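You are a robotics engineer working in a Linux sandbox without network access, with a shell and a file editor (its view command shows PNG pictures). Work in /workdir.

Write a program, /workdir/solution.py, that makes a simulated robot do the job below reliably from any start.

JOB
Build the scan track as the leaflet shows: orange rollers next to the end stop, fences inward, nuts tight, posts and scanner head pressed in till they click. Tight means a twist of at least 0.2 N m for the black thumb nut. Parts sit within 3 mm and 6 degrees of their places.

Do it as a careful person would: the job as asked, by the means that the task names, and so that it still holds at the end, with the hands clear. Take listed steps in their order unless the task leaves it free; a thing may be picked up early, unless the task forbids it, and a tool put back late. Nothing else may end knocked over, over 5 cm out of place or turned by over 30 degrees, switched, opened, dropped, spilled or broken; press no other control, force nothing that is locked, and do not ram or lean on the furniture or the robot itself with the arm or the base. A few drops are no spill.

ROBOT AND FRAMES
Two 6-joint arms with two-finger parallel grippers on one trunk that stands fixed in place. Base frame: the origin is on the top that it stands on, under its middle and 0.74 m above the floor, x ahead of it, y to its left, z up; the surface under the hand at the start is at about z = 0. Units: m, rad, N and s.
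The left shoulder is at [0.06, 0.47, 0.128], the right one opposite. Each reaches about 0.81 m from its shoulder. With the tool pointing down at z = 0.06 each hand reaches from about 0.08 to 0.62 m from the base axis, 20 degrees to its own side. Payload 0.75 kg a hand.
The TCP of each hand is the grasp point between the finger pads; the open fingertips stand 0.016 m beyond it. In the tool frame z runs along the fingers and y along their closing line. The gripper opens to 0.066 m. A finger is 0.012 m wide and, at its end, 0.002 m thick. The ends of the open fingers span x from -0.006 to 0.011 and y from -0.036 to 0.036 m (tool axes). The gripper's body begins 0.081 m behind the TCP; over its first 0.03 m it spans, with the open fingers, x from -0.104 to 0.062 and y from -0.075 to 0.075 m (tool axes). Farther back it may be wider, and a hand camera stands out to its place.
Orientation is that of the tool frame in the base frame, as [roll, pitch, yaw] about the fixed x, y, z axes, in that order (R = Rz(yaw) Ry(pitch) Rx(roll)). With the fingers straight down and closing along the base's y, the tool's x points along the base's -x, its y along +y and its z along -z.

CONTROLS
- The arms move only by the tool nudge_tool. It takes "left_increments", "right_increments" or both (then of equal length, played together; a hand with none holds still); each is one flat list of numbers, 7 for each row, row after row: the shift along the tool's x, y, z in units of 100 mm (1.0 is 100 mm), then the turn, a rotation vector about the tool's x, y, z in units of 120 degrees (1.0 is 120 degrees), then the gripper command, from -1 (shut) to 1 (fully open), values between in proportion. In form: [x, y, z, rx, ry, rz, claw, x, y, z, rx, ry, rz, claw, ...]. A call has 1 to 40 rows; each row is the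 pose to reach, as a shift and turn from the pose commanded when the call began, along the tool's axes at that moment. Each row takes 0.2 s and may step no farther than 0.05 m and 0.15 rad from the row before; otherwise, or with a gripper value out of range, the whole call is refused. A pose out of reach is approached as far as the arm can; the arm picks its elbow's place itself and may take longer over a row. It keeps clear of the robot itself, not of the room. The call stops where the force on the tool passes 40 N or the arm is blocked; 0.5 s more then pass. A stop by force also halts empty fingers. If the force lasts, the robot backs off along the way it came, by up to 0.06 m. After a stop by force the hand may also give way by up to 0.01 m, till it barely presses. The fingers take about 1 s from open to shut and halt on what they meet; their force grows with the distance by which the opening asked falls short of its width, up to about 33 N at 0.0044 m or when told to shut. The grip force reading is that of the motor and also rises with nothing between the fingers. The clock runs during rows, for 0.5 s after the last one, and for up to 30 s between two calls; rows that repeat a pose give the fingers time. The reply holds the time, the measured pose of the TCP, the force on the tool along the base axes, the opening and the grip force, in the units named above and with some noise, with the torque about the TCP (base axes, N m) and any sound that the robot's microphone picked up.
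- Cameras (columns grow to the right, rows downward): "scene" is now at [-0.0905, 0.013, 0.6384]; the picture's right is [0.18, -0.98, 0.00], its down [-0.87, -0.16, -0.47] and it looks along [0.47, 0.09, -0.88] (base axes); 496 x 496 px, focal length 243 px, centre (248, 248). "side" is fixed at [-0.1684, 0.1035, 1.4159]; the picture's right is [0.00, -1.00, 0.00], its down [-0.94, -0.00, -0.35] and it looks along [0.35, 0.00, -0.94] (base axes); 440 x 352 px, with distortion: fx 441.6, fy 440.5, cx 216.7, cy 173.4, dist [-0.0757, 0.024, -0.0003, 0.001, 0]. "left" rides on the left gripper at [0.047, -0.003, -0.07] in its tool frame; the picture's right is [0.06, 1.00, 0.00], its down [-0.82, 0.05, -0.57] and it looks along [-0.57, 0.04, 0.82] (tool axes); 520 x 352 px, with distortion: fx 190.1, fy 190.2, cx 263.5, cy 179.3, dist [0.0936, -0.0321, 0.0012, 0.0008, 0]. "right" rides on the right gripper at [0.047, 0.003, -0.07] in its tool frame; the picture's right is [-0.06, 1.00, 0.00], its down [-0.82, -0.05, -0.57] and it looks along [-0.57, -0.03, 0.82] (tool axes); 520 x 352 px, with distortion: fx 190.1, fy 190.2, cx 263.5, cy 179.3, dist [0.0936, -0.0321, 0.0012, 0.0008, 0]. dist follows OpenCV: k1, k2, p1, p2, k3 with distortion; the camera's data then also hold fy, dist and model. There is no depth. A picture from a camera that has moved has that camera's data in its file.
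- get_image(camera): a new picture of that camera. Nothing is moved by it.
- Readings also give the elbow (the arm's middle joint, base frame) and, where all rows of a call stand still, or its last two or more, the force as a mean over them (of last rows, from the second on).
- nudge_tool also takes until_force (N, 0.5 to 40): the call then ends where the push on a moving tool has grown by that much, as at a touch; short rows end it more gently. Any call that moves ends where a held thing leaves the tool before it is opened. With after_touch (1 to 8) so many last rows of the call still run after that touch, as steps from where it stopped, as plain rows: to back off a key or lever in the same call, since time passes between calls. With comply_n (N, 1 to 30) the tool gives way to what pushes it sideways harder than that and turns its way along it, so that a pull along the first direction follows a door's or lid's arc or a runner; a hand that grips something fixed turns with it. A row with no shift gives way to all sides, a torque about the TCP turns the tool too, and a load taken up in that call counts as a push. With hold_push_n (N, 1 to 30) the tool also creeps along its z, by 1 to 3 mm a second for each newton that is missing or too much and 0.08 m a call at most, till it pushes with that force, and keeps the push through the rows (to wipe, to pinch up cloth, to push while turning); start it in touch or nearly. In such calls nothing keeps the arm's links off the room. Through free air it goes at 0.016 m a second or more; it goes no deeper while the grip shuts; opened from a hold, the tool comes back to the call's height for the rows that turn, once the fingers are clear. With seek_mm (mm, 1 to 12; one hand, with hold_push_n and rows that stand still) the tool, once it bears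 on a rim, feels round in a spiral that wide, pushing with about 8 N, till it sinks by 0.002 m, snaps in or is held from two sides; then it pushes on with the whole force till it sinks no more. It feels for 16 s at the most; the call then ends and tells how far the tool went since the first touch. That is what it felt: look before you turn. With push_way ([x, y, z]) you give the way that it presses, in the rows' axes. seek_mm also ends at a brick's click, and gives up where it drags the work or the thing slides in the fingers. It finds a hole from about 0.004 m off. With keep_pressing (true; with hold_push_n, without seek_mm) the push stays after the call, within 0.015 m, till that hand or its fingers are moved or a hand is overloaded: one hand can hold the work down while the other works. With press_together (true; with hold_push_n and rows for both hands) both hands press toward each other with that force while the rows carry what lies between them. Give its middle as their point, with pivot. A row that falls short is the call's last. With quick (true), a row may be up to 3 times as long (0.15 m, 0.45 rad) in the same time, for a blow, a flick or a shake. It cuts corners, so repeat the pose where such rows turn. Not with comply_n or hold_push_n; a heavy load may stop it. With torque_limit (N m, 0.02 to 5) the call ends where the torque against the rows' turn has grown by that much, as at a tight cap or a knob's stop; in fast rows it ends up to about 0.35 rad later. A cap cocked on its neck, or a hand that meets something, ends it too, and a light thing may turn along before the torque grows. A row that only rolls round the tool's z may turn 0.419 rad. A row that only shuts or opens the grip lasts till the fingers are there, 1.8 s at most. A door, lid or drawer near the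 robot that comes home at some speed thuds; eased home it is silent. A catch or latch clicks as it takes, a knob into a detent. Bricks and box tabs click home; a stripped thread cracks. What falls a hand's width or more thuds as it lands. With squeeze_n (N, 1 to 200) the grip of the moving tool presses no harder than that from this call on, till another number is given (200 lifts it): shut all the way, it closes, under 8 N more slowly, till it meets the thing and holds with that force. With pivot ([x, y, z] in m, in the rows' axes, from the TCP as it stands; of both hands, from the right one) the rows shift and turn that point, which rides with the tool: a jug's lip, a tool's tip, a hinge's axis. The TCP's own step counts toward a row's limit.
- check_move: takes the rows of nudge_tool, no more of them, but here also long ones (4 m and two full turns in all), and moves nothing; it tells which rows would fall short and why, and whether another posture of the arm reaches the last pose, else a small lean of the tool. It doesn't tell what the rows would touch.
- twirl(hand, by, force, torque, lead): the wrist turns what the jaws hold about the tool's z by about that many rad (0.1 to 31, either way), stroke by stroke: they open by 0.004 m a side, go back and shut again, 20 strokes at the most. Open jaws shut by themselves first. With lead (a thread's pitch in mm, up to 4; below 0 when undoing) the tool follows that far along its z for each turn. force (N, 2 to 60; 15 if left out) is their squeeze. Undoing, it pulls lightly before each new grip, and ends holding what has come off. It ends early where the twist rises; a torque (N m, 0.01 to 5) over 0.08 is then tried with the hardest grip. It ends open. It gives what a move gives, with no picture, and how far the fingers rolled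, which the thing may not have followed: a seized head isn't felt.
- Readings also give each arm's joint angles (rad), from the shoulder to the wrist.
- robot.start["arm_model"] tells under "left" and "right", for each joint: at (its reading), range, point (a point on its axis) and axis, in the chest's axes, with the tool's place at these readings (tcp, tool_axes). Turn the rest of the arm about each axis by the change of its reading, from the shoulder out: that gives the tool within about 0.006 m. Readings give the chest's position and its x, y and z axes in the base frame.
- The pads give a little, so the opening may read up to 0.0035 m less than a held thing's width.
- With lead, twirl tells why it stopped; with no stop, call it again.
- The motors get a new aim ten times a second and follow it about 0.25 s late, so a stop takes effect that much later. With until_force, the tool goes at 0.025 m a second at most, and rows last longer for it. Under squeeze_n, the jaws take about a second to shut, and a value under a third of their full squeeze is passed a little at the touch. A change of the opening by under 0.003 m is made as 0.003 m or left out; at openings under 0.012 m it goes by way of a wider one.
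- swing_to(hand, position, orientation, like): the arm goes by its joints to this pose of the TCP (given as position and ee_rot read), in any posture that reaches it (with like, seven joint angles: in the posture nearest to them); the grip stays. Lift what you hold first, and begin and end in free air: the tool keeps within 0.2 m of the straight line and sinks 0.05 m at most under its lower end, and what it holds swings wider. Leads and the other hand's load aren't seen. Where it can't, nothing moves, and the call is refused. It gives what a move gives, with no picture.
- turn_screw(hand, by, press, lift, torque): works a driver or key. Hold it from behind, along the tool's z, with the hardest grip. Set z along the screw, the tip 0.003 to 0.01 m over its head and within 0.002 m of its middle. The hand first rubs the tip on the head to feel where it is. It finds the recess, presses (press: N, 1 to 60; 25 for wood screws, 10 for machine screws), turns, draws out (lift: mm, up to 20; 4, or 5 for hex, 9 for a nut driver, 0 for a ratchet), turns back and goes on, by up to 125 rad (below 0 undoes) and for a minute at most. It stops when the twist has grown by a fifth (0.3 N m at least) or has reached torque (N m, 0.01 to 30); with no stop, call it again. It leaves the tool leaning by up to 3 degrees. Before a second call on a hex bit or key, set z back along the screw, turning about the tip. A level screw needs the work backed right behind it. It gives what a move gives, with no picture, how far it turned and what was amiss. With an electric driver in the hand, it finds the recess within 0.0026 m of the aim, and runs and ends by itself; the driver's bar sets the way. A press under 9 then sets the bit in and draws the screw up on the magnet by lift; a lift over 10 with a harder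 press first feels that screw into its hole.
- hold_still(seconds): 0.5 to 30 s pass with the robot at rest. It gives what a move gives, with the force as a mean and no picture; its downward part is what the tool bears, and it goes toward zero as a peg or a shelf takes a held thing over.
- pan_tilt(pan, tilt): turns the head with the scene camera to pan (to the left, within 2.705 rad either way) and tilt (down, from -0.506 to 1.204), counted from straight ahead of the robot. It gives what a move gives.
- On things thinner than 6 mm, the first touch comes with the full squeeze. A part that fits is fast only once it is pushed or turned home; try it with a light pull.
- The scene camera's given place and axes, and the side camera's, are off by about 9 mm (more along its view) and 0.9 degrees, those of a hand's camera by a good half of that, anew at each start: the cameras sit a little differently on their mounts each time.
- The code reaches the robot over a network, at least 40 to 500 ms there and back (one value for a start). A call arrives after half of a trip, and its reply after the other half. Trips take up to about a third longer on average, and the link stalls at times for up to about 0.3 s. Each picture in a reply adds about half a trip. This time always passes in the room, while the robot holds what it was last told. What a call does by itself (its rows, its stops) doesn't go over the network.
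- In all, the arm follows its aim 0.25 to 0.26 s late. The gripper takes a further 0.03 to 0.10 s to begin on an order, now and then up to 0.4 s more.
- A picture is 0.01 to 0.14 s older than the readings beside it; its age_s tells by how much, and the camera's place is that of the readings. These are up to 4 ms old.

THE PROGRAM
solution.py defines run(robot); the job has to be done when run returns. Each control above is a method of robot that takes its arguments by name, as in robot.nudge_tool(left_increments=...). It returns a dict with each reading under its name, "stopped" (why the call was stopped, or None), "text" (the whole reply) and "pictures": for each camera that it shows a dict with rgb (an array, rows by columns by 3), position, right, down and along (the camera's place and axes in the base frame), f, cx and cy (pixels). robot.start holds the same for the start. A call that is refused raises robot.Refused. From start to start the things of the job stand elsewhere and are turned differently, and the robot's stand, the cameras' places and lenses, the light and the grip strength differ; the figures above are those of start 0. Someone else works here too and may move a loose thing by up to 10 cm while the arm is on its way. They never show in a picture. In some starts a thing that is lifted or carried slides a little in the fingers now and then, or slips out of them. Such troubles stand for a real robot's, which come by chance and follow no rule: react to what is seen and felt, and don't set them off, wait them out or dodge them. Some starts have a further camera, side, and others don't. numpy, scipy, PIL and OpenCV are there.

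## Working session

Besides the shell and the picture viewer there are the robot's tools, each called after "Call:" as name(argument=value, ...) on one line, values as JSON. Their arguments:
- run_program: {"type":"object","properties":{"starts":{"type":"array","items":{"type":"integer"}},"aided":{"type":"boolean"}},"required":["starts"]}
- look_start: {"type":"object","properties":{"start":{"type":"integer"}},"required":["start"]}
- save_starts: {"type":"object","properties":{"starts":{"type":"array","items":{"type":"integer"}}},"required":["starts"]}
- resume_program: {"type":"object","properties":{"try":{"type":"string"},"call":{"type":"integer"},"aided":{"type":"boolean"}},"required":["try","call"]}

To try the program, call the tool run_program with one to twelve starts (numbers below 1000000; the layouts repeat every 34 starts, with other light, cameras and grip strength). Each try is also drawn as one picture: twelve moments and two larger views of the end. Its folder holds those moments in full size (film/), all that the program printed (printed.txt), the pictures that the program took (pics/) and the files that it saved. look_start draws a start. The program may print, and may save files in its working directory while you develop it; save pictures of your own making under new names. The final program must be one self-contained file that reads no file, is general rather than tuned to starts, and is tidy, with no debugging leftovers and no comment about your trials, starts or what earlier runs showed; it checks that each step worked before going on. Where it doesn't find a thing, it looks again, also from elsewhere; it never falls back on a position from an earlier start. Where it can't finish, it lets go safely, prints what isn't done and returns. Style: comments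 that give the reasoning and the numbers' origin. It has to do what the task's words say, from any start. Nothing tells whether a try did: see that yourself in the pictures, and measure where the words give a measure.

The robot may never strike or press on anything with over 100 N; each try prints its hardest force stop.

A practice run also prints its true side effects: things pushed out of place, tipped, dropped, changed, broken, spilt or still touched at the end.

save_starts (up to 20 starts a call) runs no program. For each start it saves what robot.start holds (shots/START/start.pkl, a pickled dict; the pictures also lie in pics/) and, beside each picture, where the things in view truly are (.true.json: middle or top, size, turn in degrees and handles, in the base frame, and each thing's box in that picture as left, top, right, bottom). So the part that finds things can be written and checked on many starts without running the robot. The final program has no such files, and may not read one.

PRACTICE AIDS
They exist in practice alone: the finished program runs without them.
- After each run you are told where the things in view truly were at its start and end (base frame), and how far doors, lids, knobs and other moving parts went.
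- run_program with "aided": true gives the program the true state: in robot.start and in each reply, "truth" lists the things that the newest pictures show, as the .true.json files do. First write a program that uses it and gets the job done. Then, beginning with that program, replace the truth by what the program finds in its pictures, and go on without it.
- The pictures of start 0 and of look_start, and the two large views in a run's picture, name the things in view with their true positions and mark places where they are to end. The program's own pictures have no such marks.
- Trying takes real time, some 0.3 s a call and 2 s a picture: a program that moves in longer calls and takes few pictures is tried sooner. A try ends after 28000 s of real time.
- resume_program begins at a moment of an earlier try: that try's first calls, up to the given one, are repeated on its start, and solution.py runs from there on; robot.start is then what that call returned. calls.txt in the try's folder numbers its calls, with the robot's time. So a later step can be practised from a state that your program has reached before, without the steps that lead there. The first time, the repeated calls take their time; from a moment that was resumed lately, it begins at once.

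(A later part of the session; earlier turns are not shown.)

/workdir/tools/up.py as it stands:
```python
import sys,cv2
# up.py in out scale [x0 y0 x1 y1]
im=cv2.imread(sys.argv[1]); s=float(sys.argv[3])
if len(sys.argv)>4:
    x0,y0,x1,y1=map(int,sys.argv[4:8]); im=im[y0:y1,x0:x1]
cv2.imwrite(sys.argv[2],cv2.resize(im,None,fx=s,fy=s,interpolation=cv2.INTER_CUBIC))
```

View /workdir/view/m0.png

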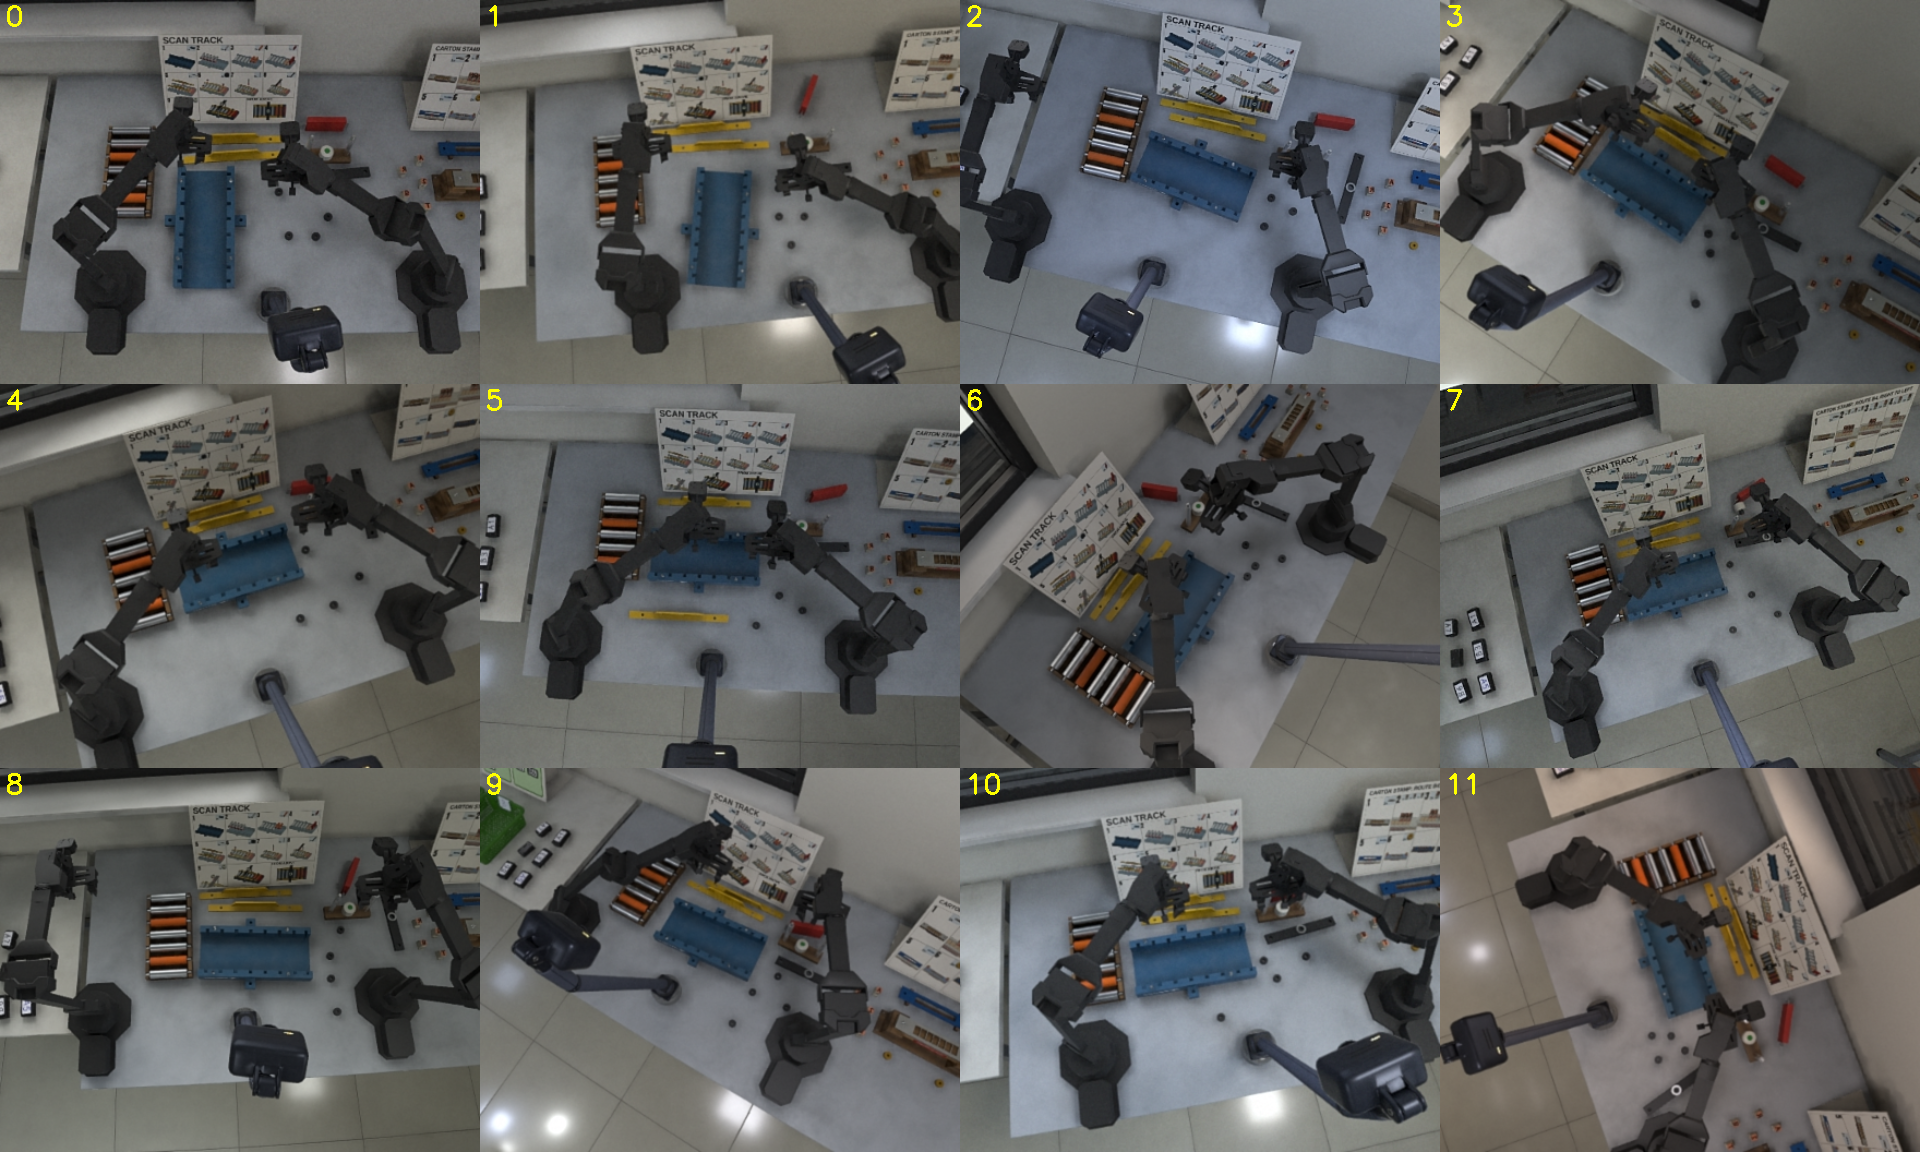

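```bash
cd /workdir; cat > solution.py <<'E'
import numpy as np, time, pickle, os, sys
from scipy.spatial.transform import Rotation as Rot
def Rm(r): return Rot.from_euler('xyz',r).as_matrix()
def down(yaw,pitch=0):
    return Rot.from_euler('z',yaw).as_matrix()@Rot.from_euler('y',-pitch).as_matrix()@np.diag([-1.,1,-1])
def run(robot):
    print(os.getcwd(), os.listdir('.'), [a for a in dir(robot) if not a.startswith('__')])
    st=robot.start
    print(st.get('truth'))
    S={'r':st}
    def go(h,p,R,g=1,n=None):
        r=S['r']
        p0=np.array(r[h+'_position']);R0=Rm(r[h+'_ee_rot'])
        d=R0.T@(np.array(p)-p0); w=Rot.from_matrix(R0.T@R).as_rotvec()
        n=int(max(np.linalg.norm(d)/0.03,np.linalg.norm(w)/0.1))+1
        rows=[]
        for i in range(1,n+1): rows+=list(d*i/n*10)+list(w*i/n/(2*np.pi/3))+[g]
        t=time.time()
        r=robot.nudge_tool(**{h+'_increments':[float(x) for x in rows]})
        S['r']=r
        print('go',h,p,'->',r[h+'_position'],r[h+'_ee_rot'],r[h+'_contact_force'],r['t'],r['stopped'],list(r['pictures']),round(time.time()-t,2))
        return r
    def pic(c):
        t=time.time()
        r=robot.get_image(camera=c); print('pic',c,list(r.keys()),list(r['pictures']),round(time.time()-t,2)); return r
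    r=go('left',[0.42,0.2,0.28],down(0,0.5)); print(r['text'])
    r=pic('left'); print(r['text'])
    go('left',[0.55,0.22,0.27],down(0,0.7)); pic('left')
    go('left',[0.57,0.1,0.27],down(0,0.7)); pic('left')
    go('left',[0.55,0.22,0.2],down(0,0.7)); pic('left')
    go('left',[0.55,0.1,0.2],down(0,0.7)); pic('left')
    go('left',[0.3,0.2,0.2],down(0,0)); pic('left')
    go('left',[0.3,0.2,0.2],down(0,-0.5)); pic('left')
    go('right',[0.42,-0.17,0.22],down(0,0)); pic('right')
    go('right',[0.40,-0.17,0.12],down(0,0.3)); pic('right')
    pic('scene')
E
```

```text
(no output)
```

Call:
run_program(starts=[0], aided=true)

```text
start 0: the program ran to its end; ended at 18 s after 19 calls; force stops 0; side effects: none; picture: runs/003_start0/film.png
truly, at the start (base frame, m): track frame middle [0.235, 0.196, 0.03], turned -180.0 degrees; steel roller middle [0.278, 0.44, 0.024], turned 180.0 degrees; steel roller middle [0.368, 0.44, 0.024], turned 0.0 degrees; steel roller middle [0.416, 0.44, 0.024], turned 180.0 degrees; steel roller middle [0.506, 0.44, 0.024], turned 0.0 degrees; steel roller middle [0.554, 0.44, 0.024], turned 180.0 degrees; brake roller middle [0.322, 0.44, 0.024], turned 0.0 degrees; brake roller middle [0.46, 0.44, 0.024], turned 0.0 degrees; end stop middle [0.573, -0.184, 0.033], turned -1.0 degrees; guide rail middle [0.469, 0.107, 0.015], turned -86.0 degrees; guide rail middle [0.529, 0.113, 0.015], turned -88.0 degrees; arch beam middle [0.406, -0.198, 0.008], turned -84.0 degrees; black thumb nut middle [0.207, -0.054, 0.007], turned -62.0 degrees; black thumb nut middle [0.205, -0.135, 0.007], turned 141.0 degrees; black thumb nut middle [0.348, -0.028, 0.007], turned 139.0 degrees; black thumb nut middle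 [0.267, -0.176, 0.007], turned 81.0 degrees
truly, at the end (base frame, m): track frame middle [0.235, 0.196, 0.03], turned -180.0 degrees; steel roller middle [0.278, 0.44, 0.024], turned 180.0 degrees; steel roller middle [0.368, 0.44, 0.024], turned 0.0 degrees; steel roller middle [0.416, 0.44, 0.024], turned 180.0 degrees; steel roller middle [0.506, 0.44, 0.024], turned 0.0 degrees; steel roller middle [0.554, 0.44, 0.024], turned 180.0 degrees; brake roller middle [0.322, 0.44, 0.024], turned 0.0 degrees; brake roller middle [0.46, 0.44, 0.024], turned 0.0 degrees; end stop middle [0.573, -0.184, 0.033], turned -1.0 degrees; guide rail middle [0.469, 0.107, 0.015], turned -86.0 degrees; guide rail middle [0.529, 0.113, 0.015], turned -88.0 degrees; arch beam middle [0.406, -0.198, 0.008], turned -84.0 degrees; black thumb nut middle [0.207, -0.054, 0.007], turned -62.0 degrees; black thumb nut middle [0.205, -0.135, 0.007], turned 141.0 degrees; black thumb nut middle [0.348, -0.028, 0.007], turned 139.0 degrees; black thumb nut middle [0.267, -0.176, 0.007], turned 81.0 degrees
.2842] [-3.134, 0.503, -3.136] [0.9, -0.6, 1.7] 1.8 None [] 1.25
t: 1.8
left_position: [0.4192, 0.2017, 0.2842]
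left_ee_rot: [-3.134, 0.503, -3.136]
left_contact_force: [0.9, -0.6, 1.7]
left_torque: [0.03, 0.07, -0.04]
left_finger_gap: 0.066
left_finger_force: 0.1
left_joint angles: [0.794, 0.059, 0.0, 1.393, -0.358, 1.335, 0.819]
left_elbow: [0.114, 0.4149, 0.4239]
right_position: [0.2839, -0.0414, 0.2662]
right_ee_rot: [-3.121, -0.014, -3.133]
right_contact_force: [-2.2, -4.9, -2.7]
right_torque: [0.09, 0.0, 0.03]
right_finger_gap: 0.066
right_finger_force: 0.0
right_joint angles: [1.089, 0.572, 0.0, 0.593, 0.003, 2.0, 1.08]
right_elbow: [0.1589, -0.2819, 0.3481]
left joints allow a turn about the tool's z of: [3.84, -2.094]
chest position: [0.0, -0.0, 0.128]
chest axes: [[1.0, 0.0, 0.0], [0.0, 1.0, 0.0], [0.0, 0.0, 1.0]]
head pan, tilt: [0.185, 1.077]
pic left ['stopped', 'text', 'taken', 'truth', 'pictures'] ['left'] 0.69
taken
go left [0.55, 0.22, 0.27] -> [0.548, 0.2185, 0.2625] [3.131, 0.683, 3.134] [-4.0, 3.2, -0.4] 3.6 None [] 1.16
pic left ['stopped', 'text', 'taken', 'truth', 'pictures'] ['left'] 0.67
go left [0.57, 0.1, 0.27] -> [0.571, 0.1061, 0.2736] [-3.14, 0.707, -3.142] [-2.7, 3.4, -2.5] 5.4 None [] 1.09
pic left ['stopped', 'text', 'taken', 'truth', 'pictures'] ['left'] 0.77
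go left [0.55, 0.22, 0.2] -> [0.5526, 0.2179, 0.1917] [3.131, 0.688, 3.134] [4.4, -2.9, 0.2] 7.3 None [] 1.24
pic left ['stopped', 'text', 'taken', 'truth', 'pictures'] ['left'] 0.57
go left [0.55, 0.1, 0.2] -> [0.5449, 0.104, 0.2068] [-3.14, 0.705, 3.14] [-4.9, 4.4, -1.7] 8.9 None [] 1.01
pic left ['stopped', 'text', 'taken', 'truth', 'pictures'] ['left'] 0.6
go left [0.3, 0.2, 0.2] -> [0.3059, 0.1959, 0.1967] [-3.14, 0.014, -3.133] [2.3, -3.4, 0.9] 11.6 None [] 1.73
pic left ['stopped', 'text', 'taken', 'truth', 'pictures'] ['left'] 0.69
go left [0.3, 0.2, 0.2] -> [0.2967, 0.2026, 0.2007] [3.134, -0.492, -3.138] [-3.3, 2.2, -2.3] 13.6 None [] 1.23
pic left ['stopped', 'text', 'taken', 'truth', 'pictures'] ['left'] 0.68
go right [0.42, -0.17, 0.22] -> [0.4205, -0.1674, 0.2137] [-3.138, -0.012, 3.135] [4.2, 3.4, 1.9] 15.8 None [] 1.42
pic right ['stopped', 'text', 'taken', 'truth', 'pictures'] ['right'] 0.61
go right [0.4, -0.17, 0.12] -> [0.4007, -0.1713, 0.1213] [3.14, 0.297, -3.138] [3.2, 3.7, -0.2] 17.4 None [] 1.03
pic right ['stopped', 'text', 'taken', 'truth', 'pictures'] ['right'] 0.78
pic scene ['stopped', 'text', 'taken', 'truth', 'pictures'] ['scene'] 0.64
```

```bash
cd /workdir; ls runs/003_start0 runs/003_start0/pics; head -c 600 runs/003_start0/printed.txt; echo; cat runs/003_start0/calls.txt | cut -c1-200 | head -5; python3 - <<'E'
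import cv2,glob,numpy as np
fs=sorted(glob.glob('runs/003_start0/pics/*left.png'))
print(fs)
ims=[cv2.rotate(cv2.imread(f),cv2.ROTATE_180) for f in fs[-7:]]
cv2.imwrite('view/a.png',cv2.resize(np.vstack([np.hstack(ims[1:3]),np.hstack(ims[3:5])]),None,fx=1.8,fy=1.8,interpolation=cv2.INTER_CUBIC))
E
```

```text
runs/003_start0:
calls.txt
film
film.png
pics
printed.txt
solution.py

runs/003_start0/pics:
000_left.json
000_left.png
000_right.json
000_right.png
000_scene.json
000_scene.png
000_side.json
000_side.png
002_left.json
002_left.png
004_left.json
004_left.png
007_left.json
007_left.png
009_left.json
009_left.png
011_left.json
011_left.png
014_left.json
014_left.png
016_left.json
016_left.png
018_right.json
018_right.png
021_right.json
021_right.png
022_scene.json
022_scene.png
/workdir/runs/003_start0 ['.link', 'solution.py', 'printed.txt', 'pics'] ['Refused', '_answer', '_n', 'start']
[{'name': 'track frame', 'centre': [0.235, 0.196, 0.03], 'size': [0.37, 0.244, 0.059], 'yaw': -180.0, 'tilt': 0, 'foot_top_z': [0.0, 0.059]}, {'name': 'steel roller', 'centre': [0.278, 0.44, 0.024], 'size': [0.028, 0.028, 0.149], 'yaw': 180.0, 'tilt': 90, 'foot_top_z': [0.008, 0.04]}, {'name': 'steel roller', 'centre': [0.368, 0.44, 0.024], 'size': [0.028, 0.028, 0.149], 'yaw': 0.0, 'tilt': 90, 'foot_top_z': [0.008, 0.04]}, {'name': 'steel roller', 'centre': [0.416, 0.44, 0.024], 'siz
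1 1.8 s nudge_tool
2 1.9 s get_image
3 3.6 s nudge_tool
4 3.7 s get_image
5 5.4 s nudge_tool
['runs/003_start0/pics/000_left.png', 'runs/003_start0/pics/002_left.png', 'runs/003_start0/pics/004_left.png', 'runs/003_start0/pics/007_left.png', 'runs/003_start0/pics/009_left.png', 'runs/003_start0/pics/011_left.png', 'runs/003_start0/pics/014_left.png', 'runs/003_start0/pics/016_left.png']
```

View /workdir/view/a.png

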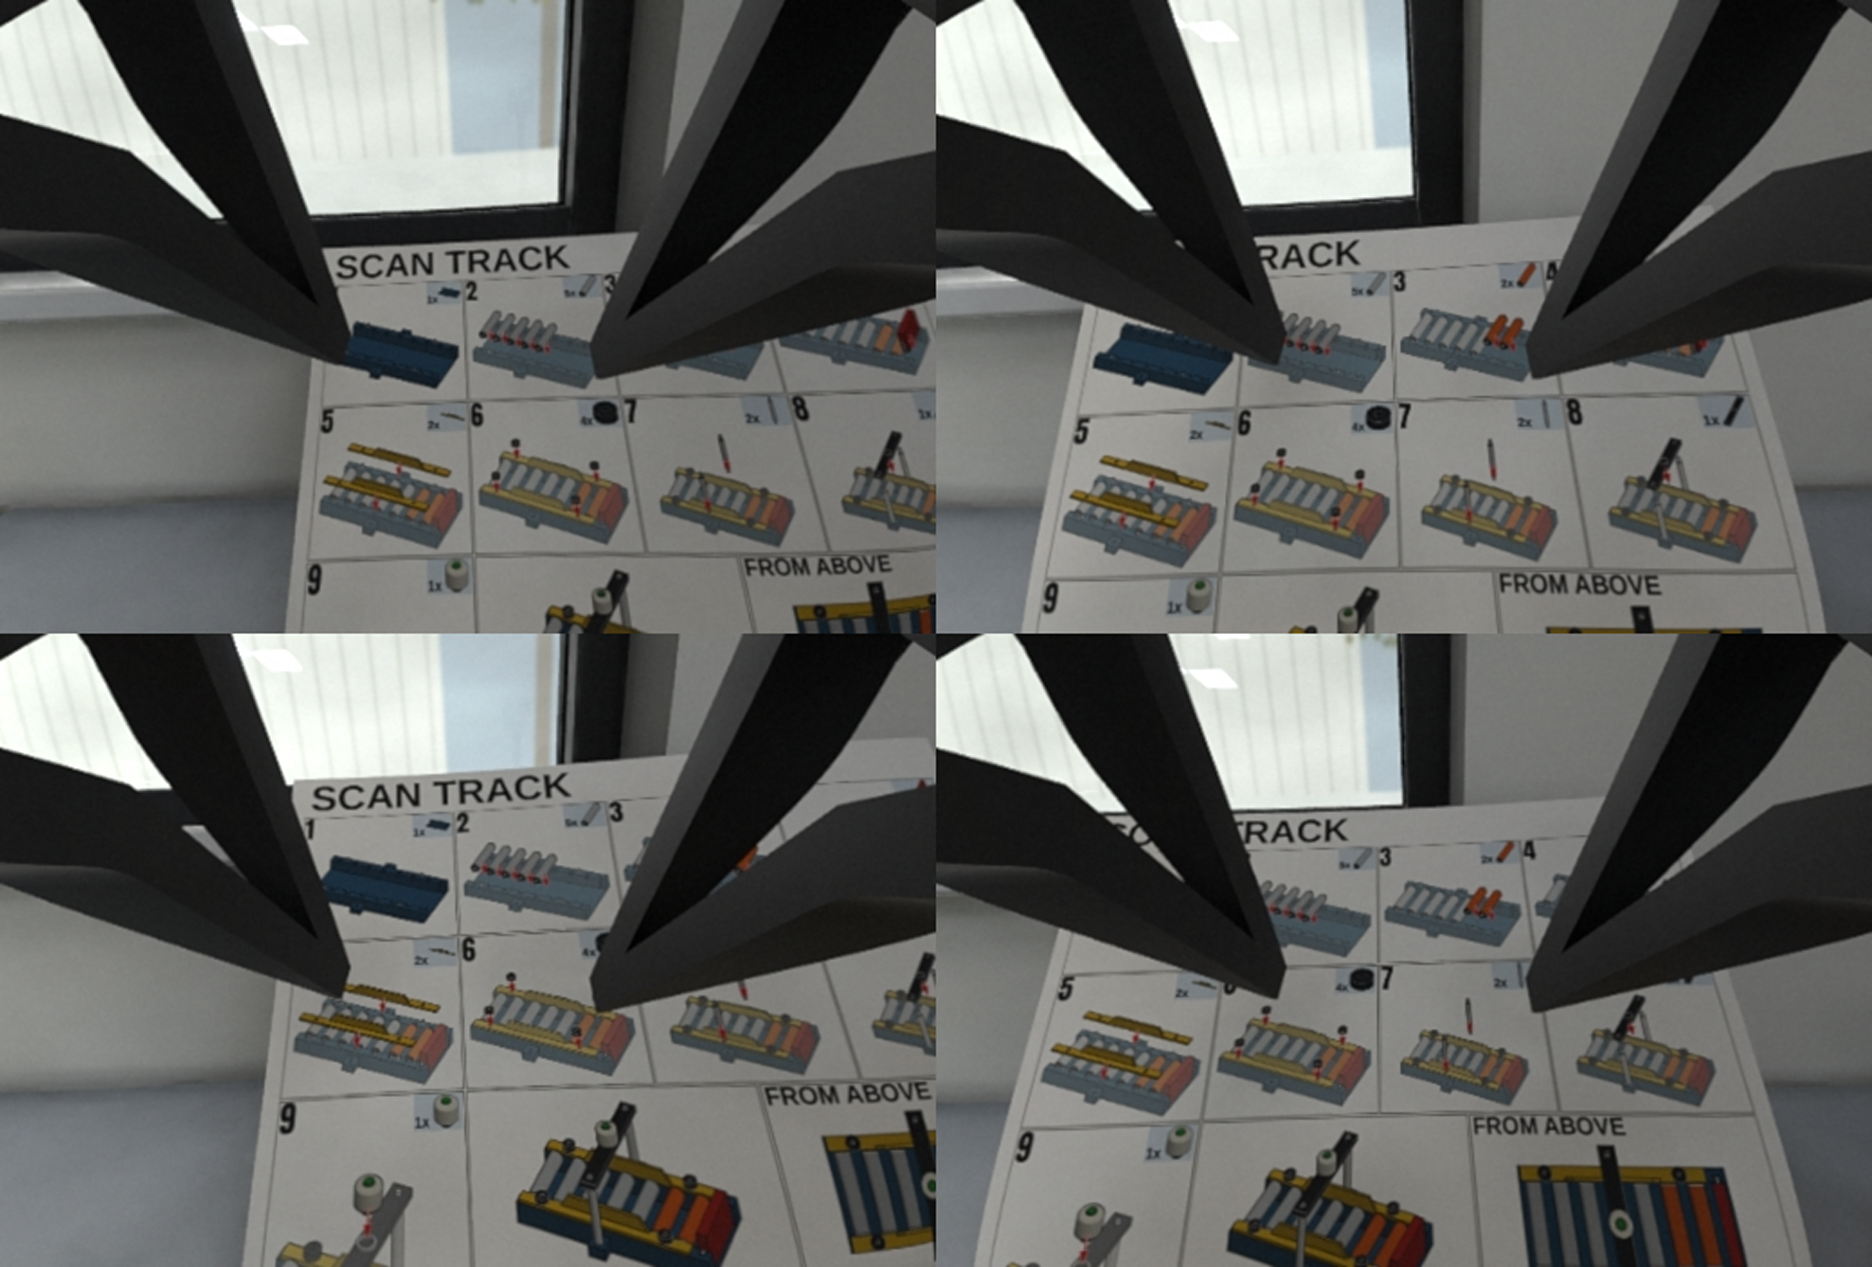

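```bash
cd /workdir; python3 - <<'E'
import cv2,glob,numpy as np
fs=['014_left','016_left','018_right','021_right']
ims=[cv2.rotate(cv2.imread('runs/003_start0/pics/'+f+'.png'),cv2.ROTATE_180) for f in fs]
cv2.imwrite('view/a.png',cv2.resize(np.vstack([np.hstack(ims[0:2]),np.hstack(ims[2:4])]),None,fx=1.9,fy=1.9,interpolation=cv2.INTER_CUBIC))
E
```

```text
(no output)
```

View /workdir/view/a.png

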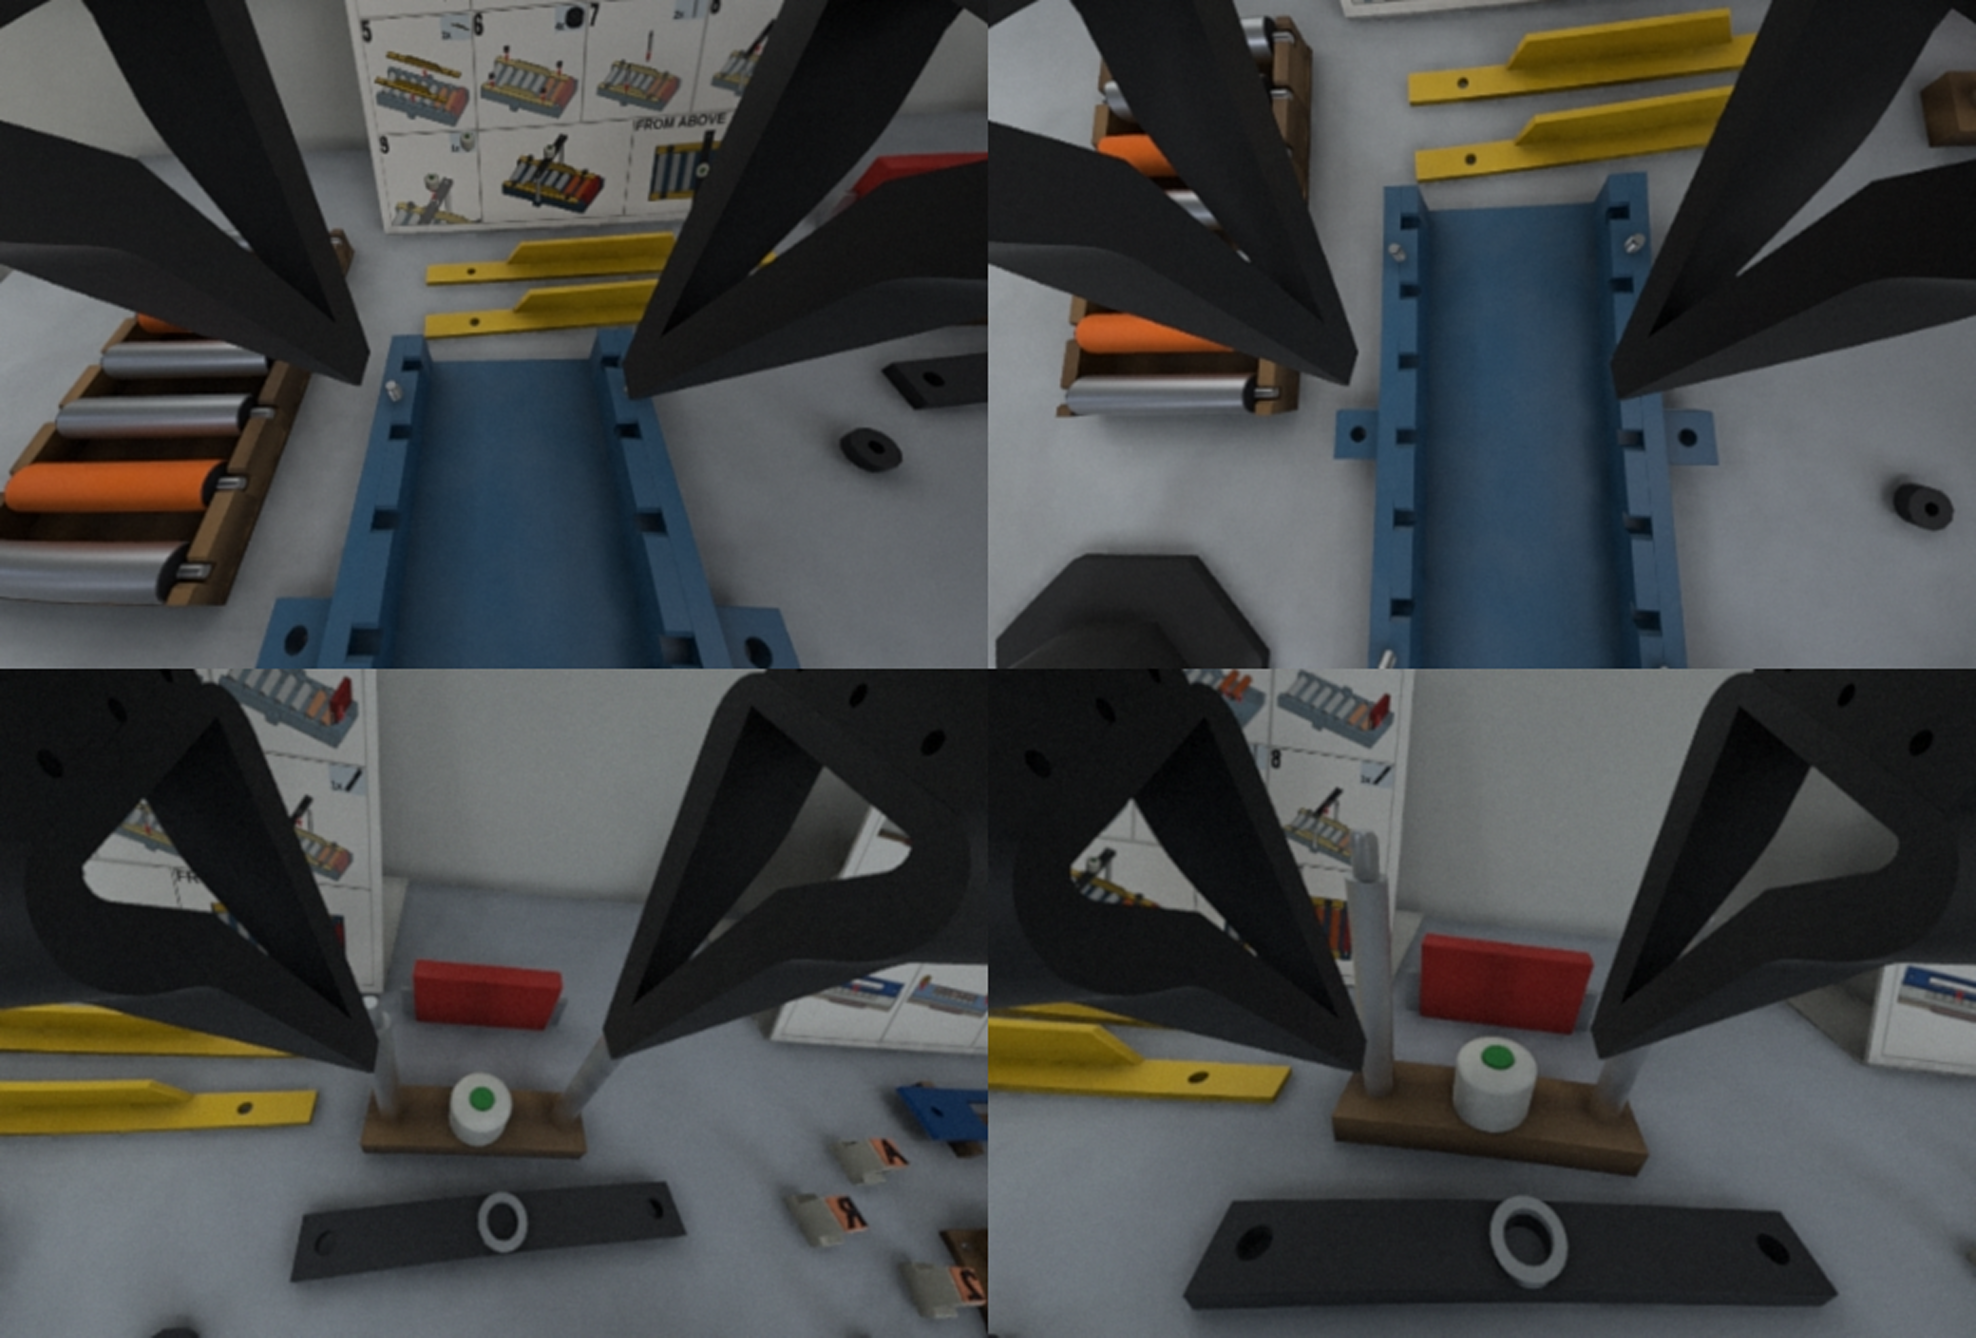

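View /workdir/runs/003_start0/film.png

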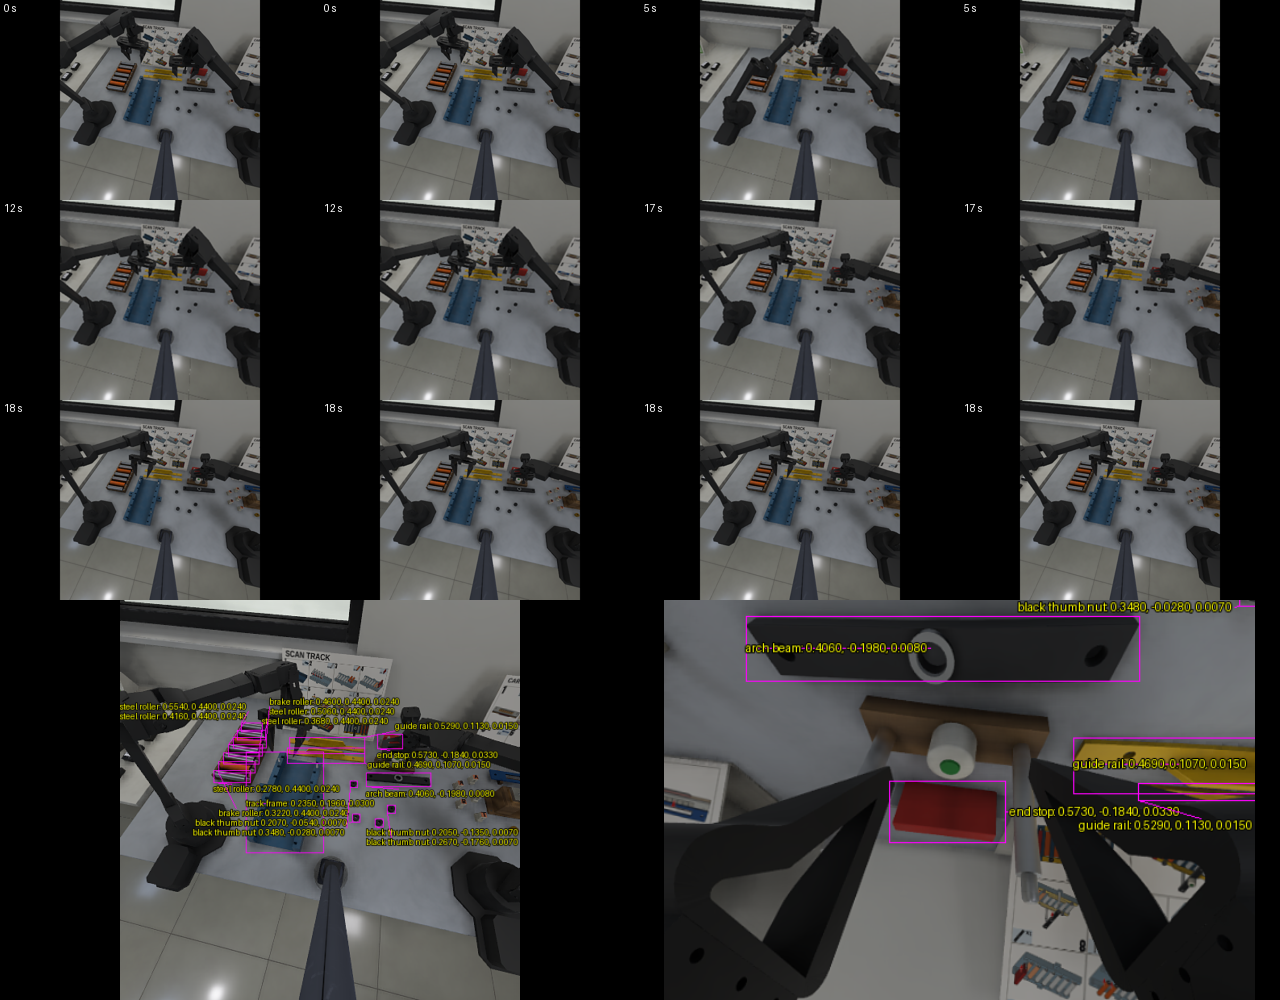

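```bash
cd /workdir
mkdir -p dev; cat > dev/base0.py <<'E'
import numpy as np, time, pickle, os, sys
from scipy.spatial.transform import Rotation as Rot
def Rm(r): return Rot.from_euler('xyz',r).as_matrix()
def down(yaw,pitch=0,roll=0):
    return Rot.from_euler('z',yaw).as_matrix()@Rot.from_euler('y',-pitch).as_matrix()@Rot.from_euler('x',roll).as_matrix()@np.diag([-1.,1,-1])
class B:
    def __init__(s,robot):
        s.robot=robot; s.r=robot.start; s.log=[]; s.start=robot.start
        s.cmd={h:(np.array(s.r[h+'_position']),Rm(s.r[h+'_ee_rot'])) for h in('left','right')}
        s.g={'left':1,'right':1}
    def rows(s,h,poses,**kw):
        p0,R0=s.cmd[h]; rows=[]
        for p,R in poses: rows+=list(R0.T@(p-p0)*10)+list(Rot.from_matrix(R0.T@R).as_rotvec()/(2*np.pi/3))+[s.g[h]]
        r=s.robot.nudge_tool(**{h+'_increments':[float(x) for x in rows]},**kw)
        s.r=r; s.cmd[h]=poses[-1]
        s.log.append(dict(kind='move',h=h,cmd=s.cmd[h],r={k:v for k,v in r.items() if k!='pictures'}))
        if r['stopped']: print('STOP',r['stopped'])
        return r
    def go(s,h,p,R,g=None,hold=1,**kw):
        if g is not None: s.g[h]=g
        p=np.array(p,float);p0,R0=s.cmd[h]
        w=Rot.from_matrix(R0.T@R).as_rotvec()
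        n=int(max(np.linalg.norm(p-p0)/0.04,np.linalg.norm(w)/0.13))+1
        ps=[(p0+(p-p0)*i/n,R0@Rot.from_rotvec(w*i/n).as_matrix()) for i in range(1,n+1)]
        return s.rows(h,ps+[ps[-1]]*hold,**kw)
    def pic(s,c,tag=''):
        r=s.robot.get_image(camera=c)
        s.log.append(dict(kind='pic',c=c,tag=tag,pic=r['pictures'][c],r={k:v for k,v in s.r.items() if k!='pictures'},cmd=dict(s.cmd)))
    def save(s):
        pickle.dump(dict(start=s.start,log=s.log),open('log.pkl','wb'))
E
cat dev/base0.py > solution.py; cat >> solution.py <<'E'
def run(robot):
    b=B(robot)
    rng=np.random.default_rng(1)
    try:
        b.go('right',[0.3,-0.35,0.28],down(0))
        b.pic('scene'); 
        for p,y,pi,ro in [([0.3,0.2,0.25],0,-0.6,0),([0.24,0.2,0.18],0,-0.6,0),([0.12,0.2,0.2],0,0,0),([0.15,0.2,0.12],0,0,0),([0.25,0.2,0.12],0,0,0),
            ([0.3,0.26,0.09],0,-0.4,0),([0.2,0.26,0.09],0,-0.4,0),([0.15,0.26,0.09],0,-0.4,0),([0.2,0.14,0.09],0,-0.4,0),([0.3,0.14,0.09],0,-0.4,0),
            ([0.24,0.2,0.22],-1.57,-0.5,0),([0.24,0.3,0.18],-1.57,0,0),([0.24,0.2,0.1],-1.57,0,0),([0.33,0.2,0.1],-1.57,0,0),([0.13,0.2,0.1],-1.57,0,0),
            ([0.24,0.33,0.11],-1.57,0.3,0),([0.24,0.17,0.1],-1.57,-0.3,0),([0.13,0.3,0.18],-0.8,0,0),([0.35,0.3,0.18],-2.2,0,0),([0.38,0.2,0.18],-3.0,0,0),([0.3,0.2,0.12],-3.0,0,0),
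            ([0.3,0.2,0.2],-1.5,0,0),([0.2,0.15,0.2],0.5,0,0),([0.24,0.12,0.2],1.5,0,0),([0.24,0.2,0.1],1.5,0,0),([0.3,0.05,0.2],1.5,-0.2,0),([0.3,0.2,0.2],0,0,0)]:
            b.go('left',p,down(y,pi,ro)); b.pic('left','frame')
        for g in (0.5,0,-0.5,-1):
            b.go('left',[0.3,0.2,0.2],down(0),g=g,hold=4); b.pic('left','gap')
        # small steps
        p=np.array([0.3,0.2,0.2])
        for ax in range(3):
            for d in [1,1,1,1,1,1,-1,-1,-1,-1,-1,-1,-1,-1,-1,-1,1,1,1,1]:
                p=p.copy();p[ax]+=d*0.001
                r=b.rows('left',[(p,down(0))])
                print(ax,np.round((p-[0.3,0.2,0.2])*1e3,1),np.round((np.array(r['left_position'])-[0.3,0.2,0.2])*1e3,1),r['left_contact_force'])
    finally: b.save()
E
```

```text
(no output)
```

Call:
run_program(starts=[0])

```text
start 0: the program ran to its end; ended at 119 s after 124 calls; force stops 0; side effects: none; picture: runs/004_start0/film.png
truly, at the start (base frame, m): track frame middle [0.235, 0.196, 0.03], turned -180.0 degrees; steel roller middle [0.278, 0.44, 0.024], turned 180.0 degrees; steel roller middle [0.368, 0.44, 0.024], turned 0.0 degrees; steel roller middle [0.416, 0.44, 0.024], turned 180.0 degrees; steel roller middle [0.506, 0.44, 0.024], turned 0.0 degrees; steel roller middle [0.554, 0.44, 0.024], turned 180.0 degrees; brake roller middle [0.322, 0.44, 0.024], turned 0.0 degrees; brake roller middle [0.46, 0.44, 0.024], turned 0.0 degrees; end stop middle [0.573, -0.184, 0.033], turned -1.0 degrees; guide rail middle [0.469, 0.107, 0.015], turned -86.0 degrees; guide rail middle [0.529, 0.113, 0.015], turned -88.0 degrees; arch beam middle [0.406, -0.198, 0.008], turned -84.0 degrees; black thumb nut middle [0.207, -0.054, 0.007],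 turned -62.0 degrees; black thumb nut middle [0.205, -0.135, 0.007], turned 141.0 degrees; black thumb nut middle [0.348, -0.028, 0.007], turned 139.0 degrees; black thumb nut middle [0.267, -0.176, 0.007], turned 81.0 degrees
truly, at the end (base frame, m): track frame middle [0.235, 0.196, 0.03], turned -180.0 degrees; steel roller middle [0.278, 0.44, 0.024], turned 180.0 degrees; steel roller middle [0.368, 0.44, 0.024], turned 0.0 degrees; steel roller middle [0.416, 0.44, 0.024], turned 180.0 degrees; steel roller middle [0.506, 0.44, 0.024], turned 0.0 degrees; steel roller middle [0.554, 0.44, 0.024], turned 180.0 degrees; brake roller middle [0.322, 0.44, 0.024], turned 0.0 degrees; brake roller middle [0.46, 0.44, 0.024], turned 0.0 degrees; end stop middle [0.573, -0.184, 0.033], turned -1.0 degrees; guide rail middle [0.469, 0.107, 0.015], turned -86.0 degrees; guide rail middle [0.529, 0.113, 0.015], turned -88.0 degrees; arch beam middle [0.406, -0.198, 0.008], turned -84.0 degrees; black thumb nut middle [0.207, -0.054, 0.007], turned -62.0 degrees; black thumb nut middle [0.205, -0.135, 0.007], turned 141.0 degrees; black thumb nut middle [0.348, -0.028, 0.007], turned 139.0 degrees; black thumb nut middle [0.267, -0.176, 0.007], turned 81.0 degrees
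1.2, 0.5, -0.5]
0 [2. 0. 0.] [ 3.   0.5 -1.5] [0.7, 0.4, -0.4]
0 [1. 0. 0.] [ 3.   0.4 -1.5] [1.9, -2.0, 0.2]
0 [0. 0. 0.] [ 2.3  0.  -1.6] [2.0, -2.5, -0.1]
0 [-1.  0.  0.] [ 1.6 -0.5 -1.5] [2.2, -2.4, 1.4]
0 [-2.  0.  0.] [ 1.  -0.9 -2.4] [3.6, -2.9, 1.2]
0 [-3.  0.  0.] [-0.3 -1.1 -2.4] [3.9, -2.8, 1.2]
0 [-4.  0.  0.] [-1.7 -0.6 -2.5] [3.3, -2.6, 1.2]
0 [-3.  0.  0.] [-1.8 -0.5 -2.6] [1.6, -1.2, 0.0]
0 [-2.  0.  0.] [-1.9 -0.3 -2.5] [-0.5, -0.3, -0.8]
0 [-1.  0.  0.] [-2.  -0.3 -2.4] [-0.5, 0.5, -0.1]
0 [0. 0. 0.] [-1.6  0.  -2.2] [-0.5, 0.4, -1.9]
1 [0. 1. 0.] [-1.2  0.3 -2.1] [-0.9, 0.4, -0.9]
1 [0. 2. 0.] [-0.8  0.7 -2.2] [0.6, -0.3, -0.3]
1 [0. 3. 0.] [-0.7  0.8 -2.1] [1.7, -3.4, 0.5]
1 [0. 4. 0.] [-0.1  1.3 -2.1] [2.9, -3.4, 1.3]
1 [0. 5. 0.] [ 0.4  1.8 -2.2] [2.0, -3.2, 0.9]
1 [0. 6. 0.] [ 0.3  1.7 -2.2] [1.4, -2.9, 1.1]
1 [0. 5. 0.] [ 0.8  2.2 -2.2] [2.3, -2.8, 1.1]
1 [0. 4. 0.] [ 0.6  2.6 -2.1] [1.5, -2.1, 0.8]
1 [0. 3. 0.] [ 0.5  2.6 -2.1] [1.4, -0.2, 0.2]
1 [0. 2. 0.] [ 0.5  2.6 -2.1] [-0.4, 0.3, -0.7]
1 [0. 1. 0.] [ 0.5  2.5 -2. ] [-1.1, 1.6, -1.7]
1 [0. 0. 0.] [ 0.1  2.1 -1.9] [-1.9, 1.2, -2.1]
1 [ 0. -1.  0.] [-0.2  1.4 -1.9] [-0.6, 0.4, -1.3]
1 [ 0. -2.  0.] [-0.5  0.9 -1.8] [-0.8, 1.7, -1.5]
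1 [ 0. -3.  0.] [ 0.   0.  -0.1] [-2.4, 3.4, -1.2]
1 [ 0. -4.  0.] [-0.5 -0.7 -0.6] [-1.7, 2.9, -0.5]
1 [ 0. -3.  0.] [-0.1 -1.2 -0.8] [-0.5, 1.2, -0.6]
1 [ 0. -2.  0.] [-0.1 -1.2 -0.7] [0.5, 0.0, 0.5]
1 [ 0. -1.  0.] [ 0.  -1.2 -0.7] [0.7, -0.7, 0.1]
1 [0. 0. 0.] [ 0.  -1.3 -0.7] [0.3, -2.3, 0.7]
2 [0. 0. 1.] [ 0.  -1.2 -0.8] [1.3, -0.4, 0.8]
2 [0. 0. 2.] [-0.5 -0.7 -0.8] [0.5, 0.1, 0.0]
2 [0. 0. 3.] [-1.  -0.4 -0.8] [-0.7, 0.2, -1.0]
2 [0. 0. 4.] [-1.4  0.1 -0.6] [-0.3, 0.3, -1.1]
2 [0. 0. 5.] [-1.6  0.9 -0.1] [-1.7, 0.3, -1.9]
2 [0. 0. 6.] [-1.1  0.3  2.3] [-1.2, 2.0, -1.5]
2 [0. 0. 5.] [-0.8  0.   2.4] [-0.9, -0.5, -0.3]
2 [0. 0. 4.] [-0.4 -0.8  2.5] [0.7, 0.2, -0.9]
2 [0. 0. 3.] [ 0.1 -1.2  2.5] [1.1, -1.4, 0.7]
2 [0. 0. 2.] [ 0.5 -1.6  2.4] [1.9, -1.4, 2.9]
2 [0. 0. 1.] [ 0.5 -1.6  2.3] [0.8, -2.5, 1.9]
2 [0. 0. 0.] [ 0.9 -1.8  0.7] [1.4, -1.8, 1.0]
2 [ 0.  0. -1.] [ 0.4 -1.4 -0.6] [1.9, -2.1, 0.7]
2 [ 0.  0. -2.] [ 0.4 -1.5 -1.9] [0.7, -1.8, 1.3]
2 [ 0.  0. -3.] [ 0.4 -1.4 -2. ] [1.3, -1.5, 1.5]
2 [ 0.  0. -4.] [ 0.9 -1.9 -2.3] [1.0, -0.7, 1.4]
2 [ 0.  0. -3.] [ 0.7 -1.6 -2.4] [-0.6, -0.3, -0.1]
2 [ 0.  0. -2.] [ 0.2 -1.2 -2.6] [-0.1, 0.3, -0.4]
2 [ 0.  0. -1.] [-0.2 -0.8 -2.5] [1.1, 0.9, -0.4]
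2 [0. 0. 0.] [-0.2 -0.8 -2.5] [-0.5, -0.6, -0.2]
```

```bash
cd /workdir; cat > tools/mont.py <<'E'
import pickle,sys,cv2,numpy as np
# mont.py run out cols scale idx...
L=pickle.load(open(sys.argv[1]+'/log.pkl','rb'))['log']
P=[e for e in L if e['kind']=='pic']
cols=int(sys.argv[3]); sc=float(sys.argv[4]); idx=[int(a) for a in sys.argv[5:]]
ims=[]
for i in idx:
    im=P[i]['pic']['rgb'][:,:,::-1].copy()
    im=cv2.resize(im,(int(520*sc),int(352*sc)),interpolation=cv2.INTER_CUBIC)
    im=(255*(im/255.)**0.7).astype(np.uint8)
    cv2.putText(im,str(i),(5,25),0,0.8,(0,255,255),2); ims.append(im)
while len(ims)%cols: ims.append(ims[0]*0)
cv2.imwrite(sys.argv[2],np.vstack([np.hstack(ims[i:i+cols]) for i in range(0,len(ims),cols)]))
E
python3 tools/mont.py runs/004_start0 view/a.png 4 0.95 1 2 3 4 5 6 7 8 9 10 11 12 13 14 15 16 17 18 19 20
```

```text
(no output)
```

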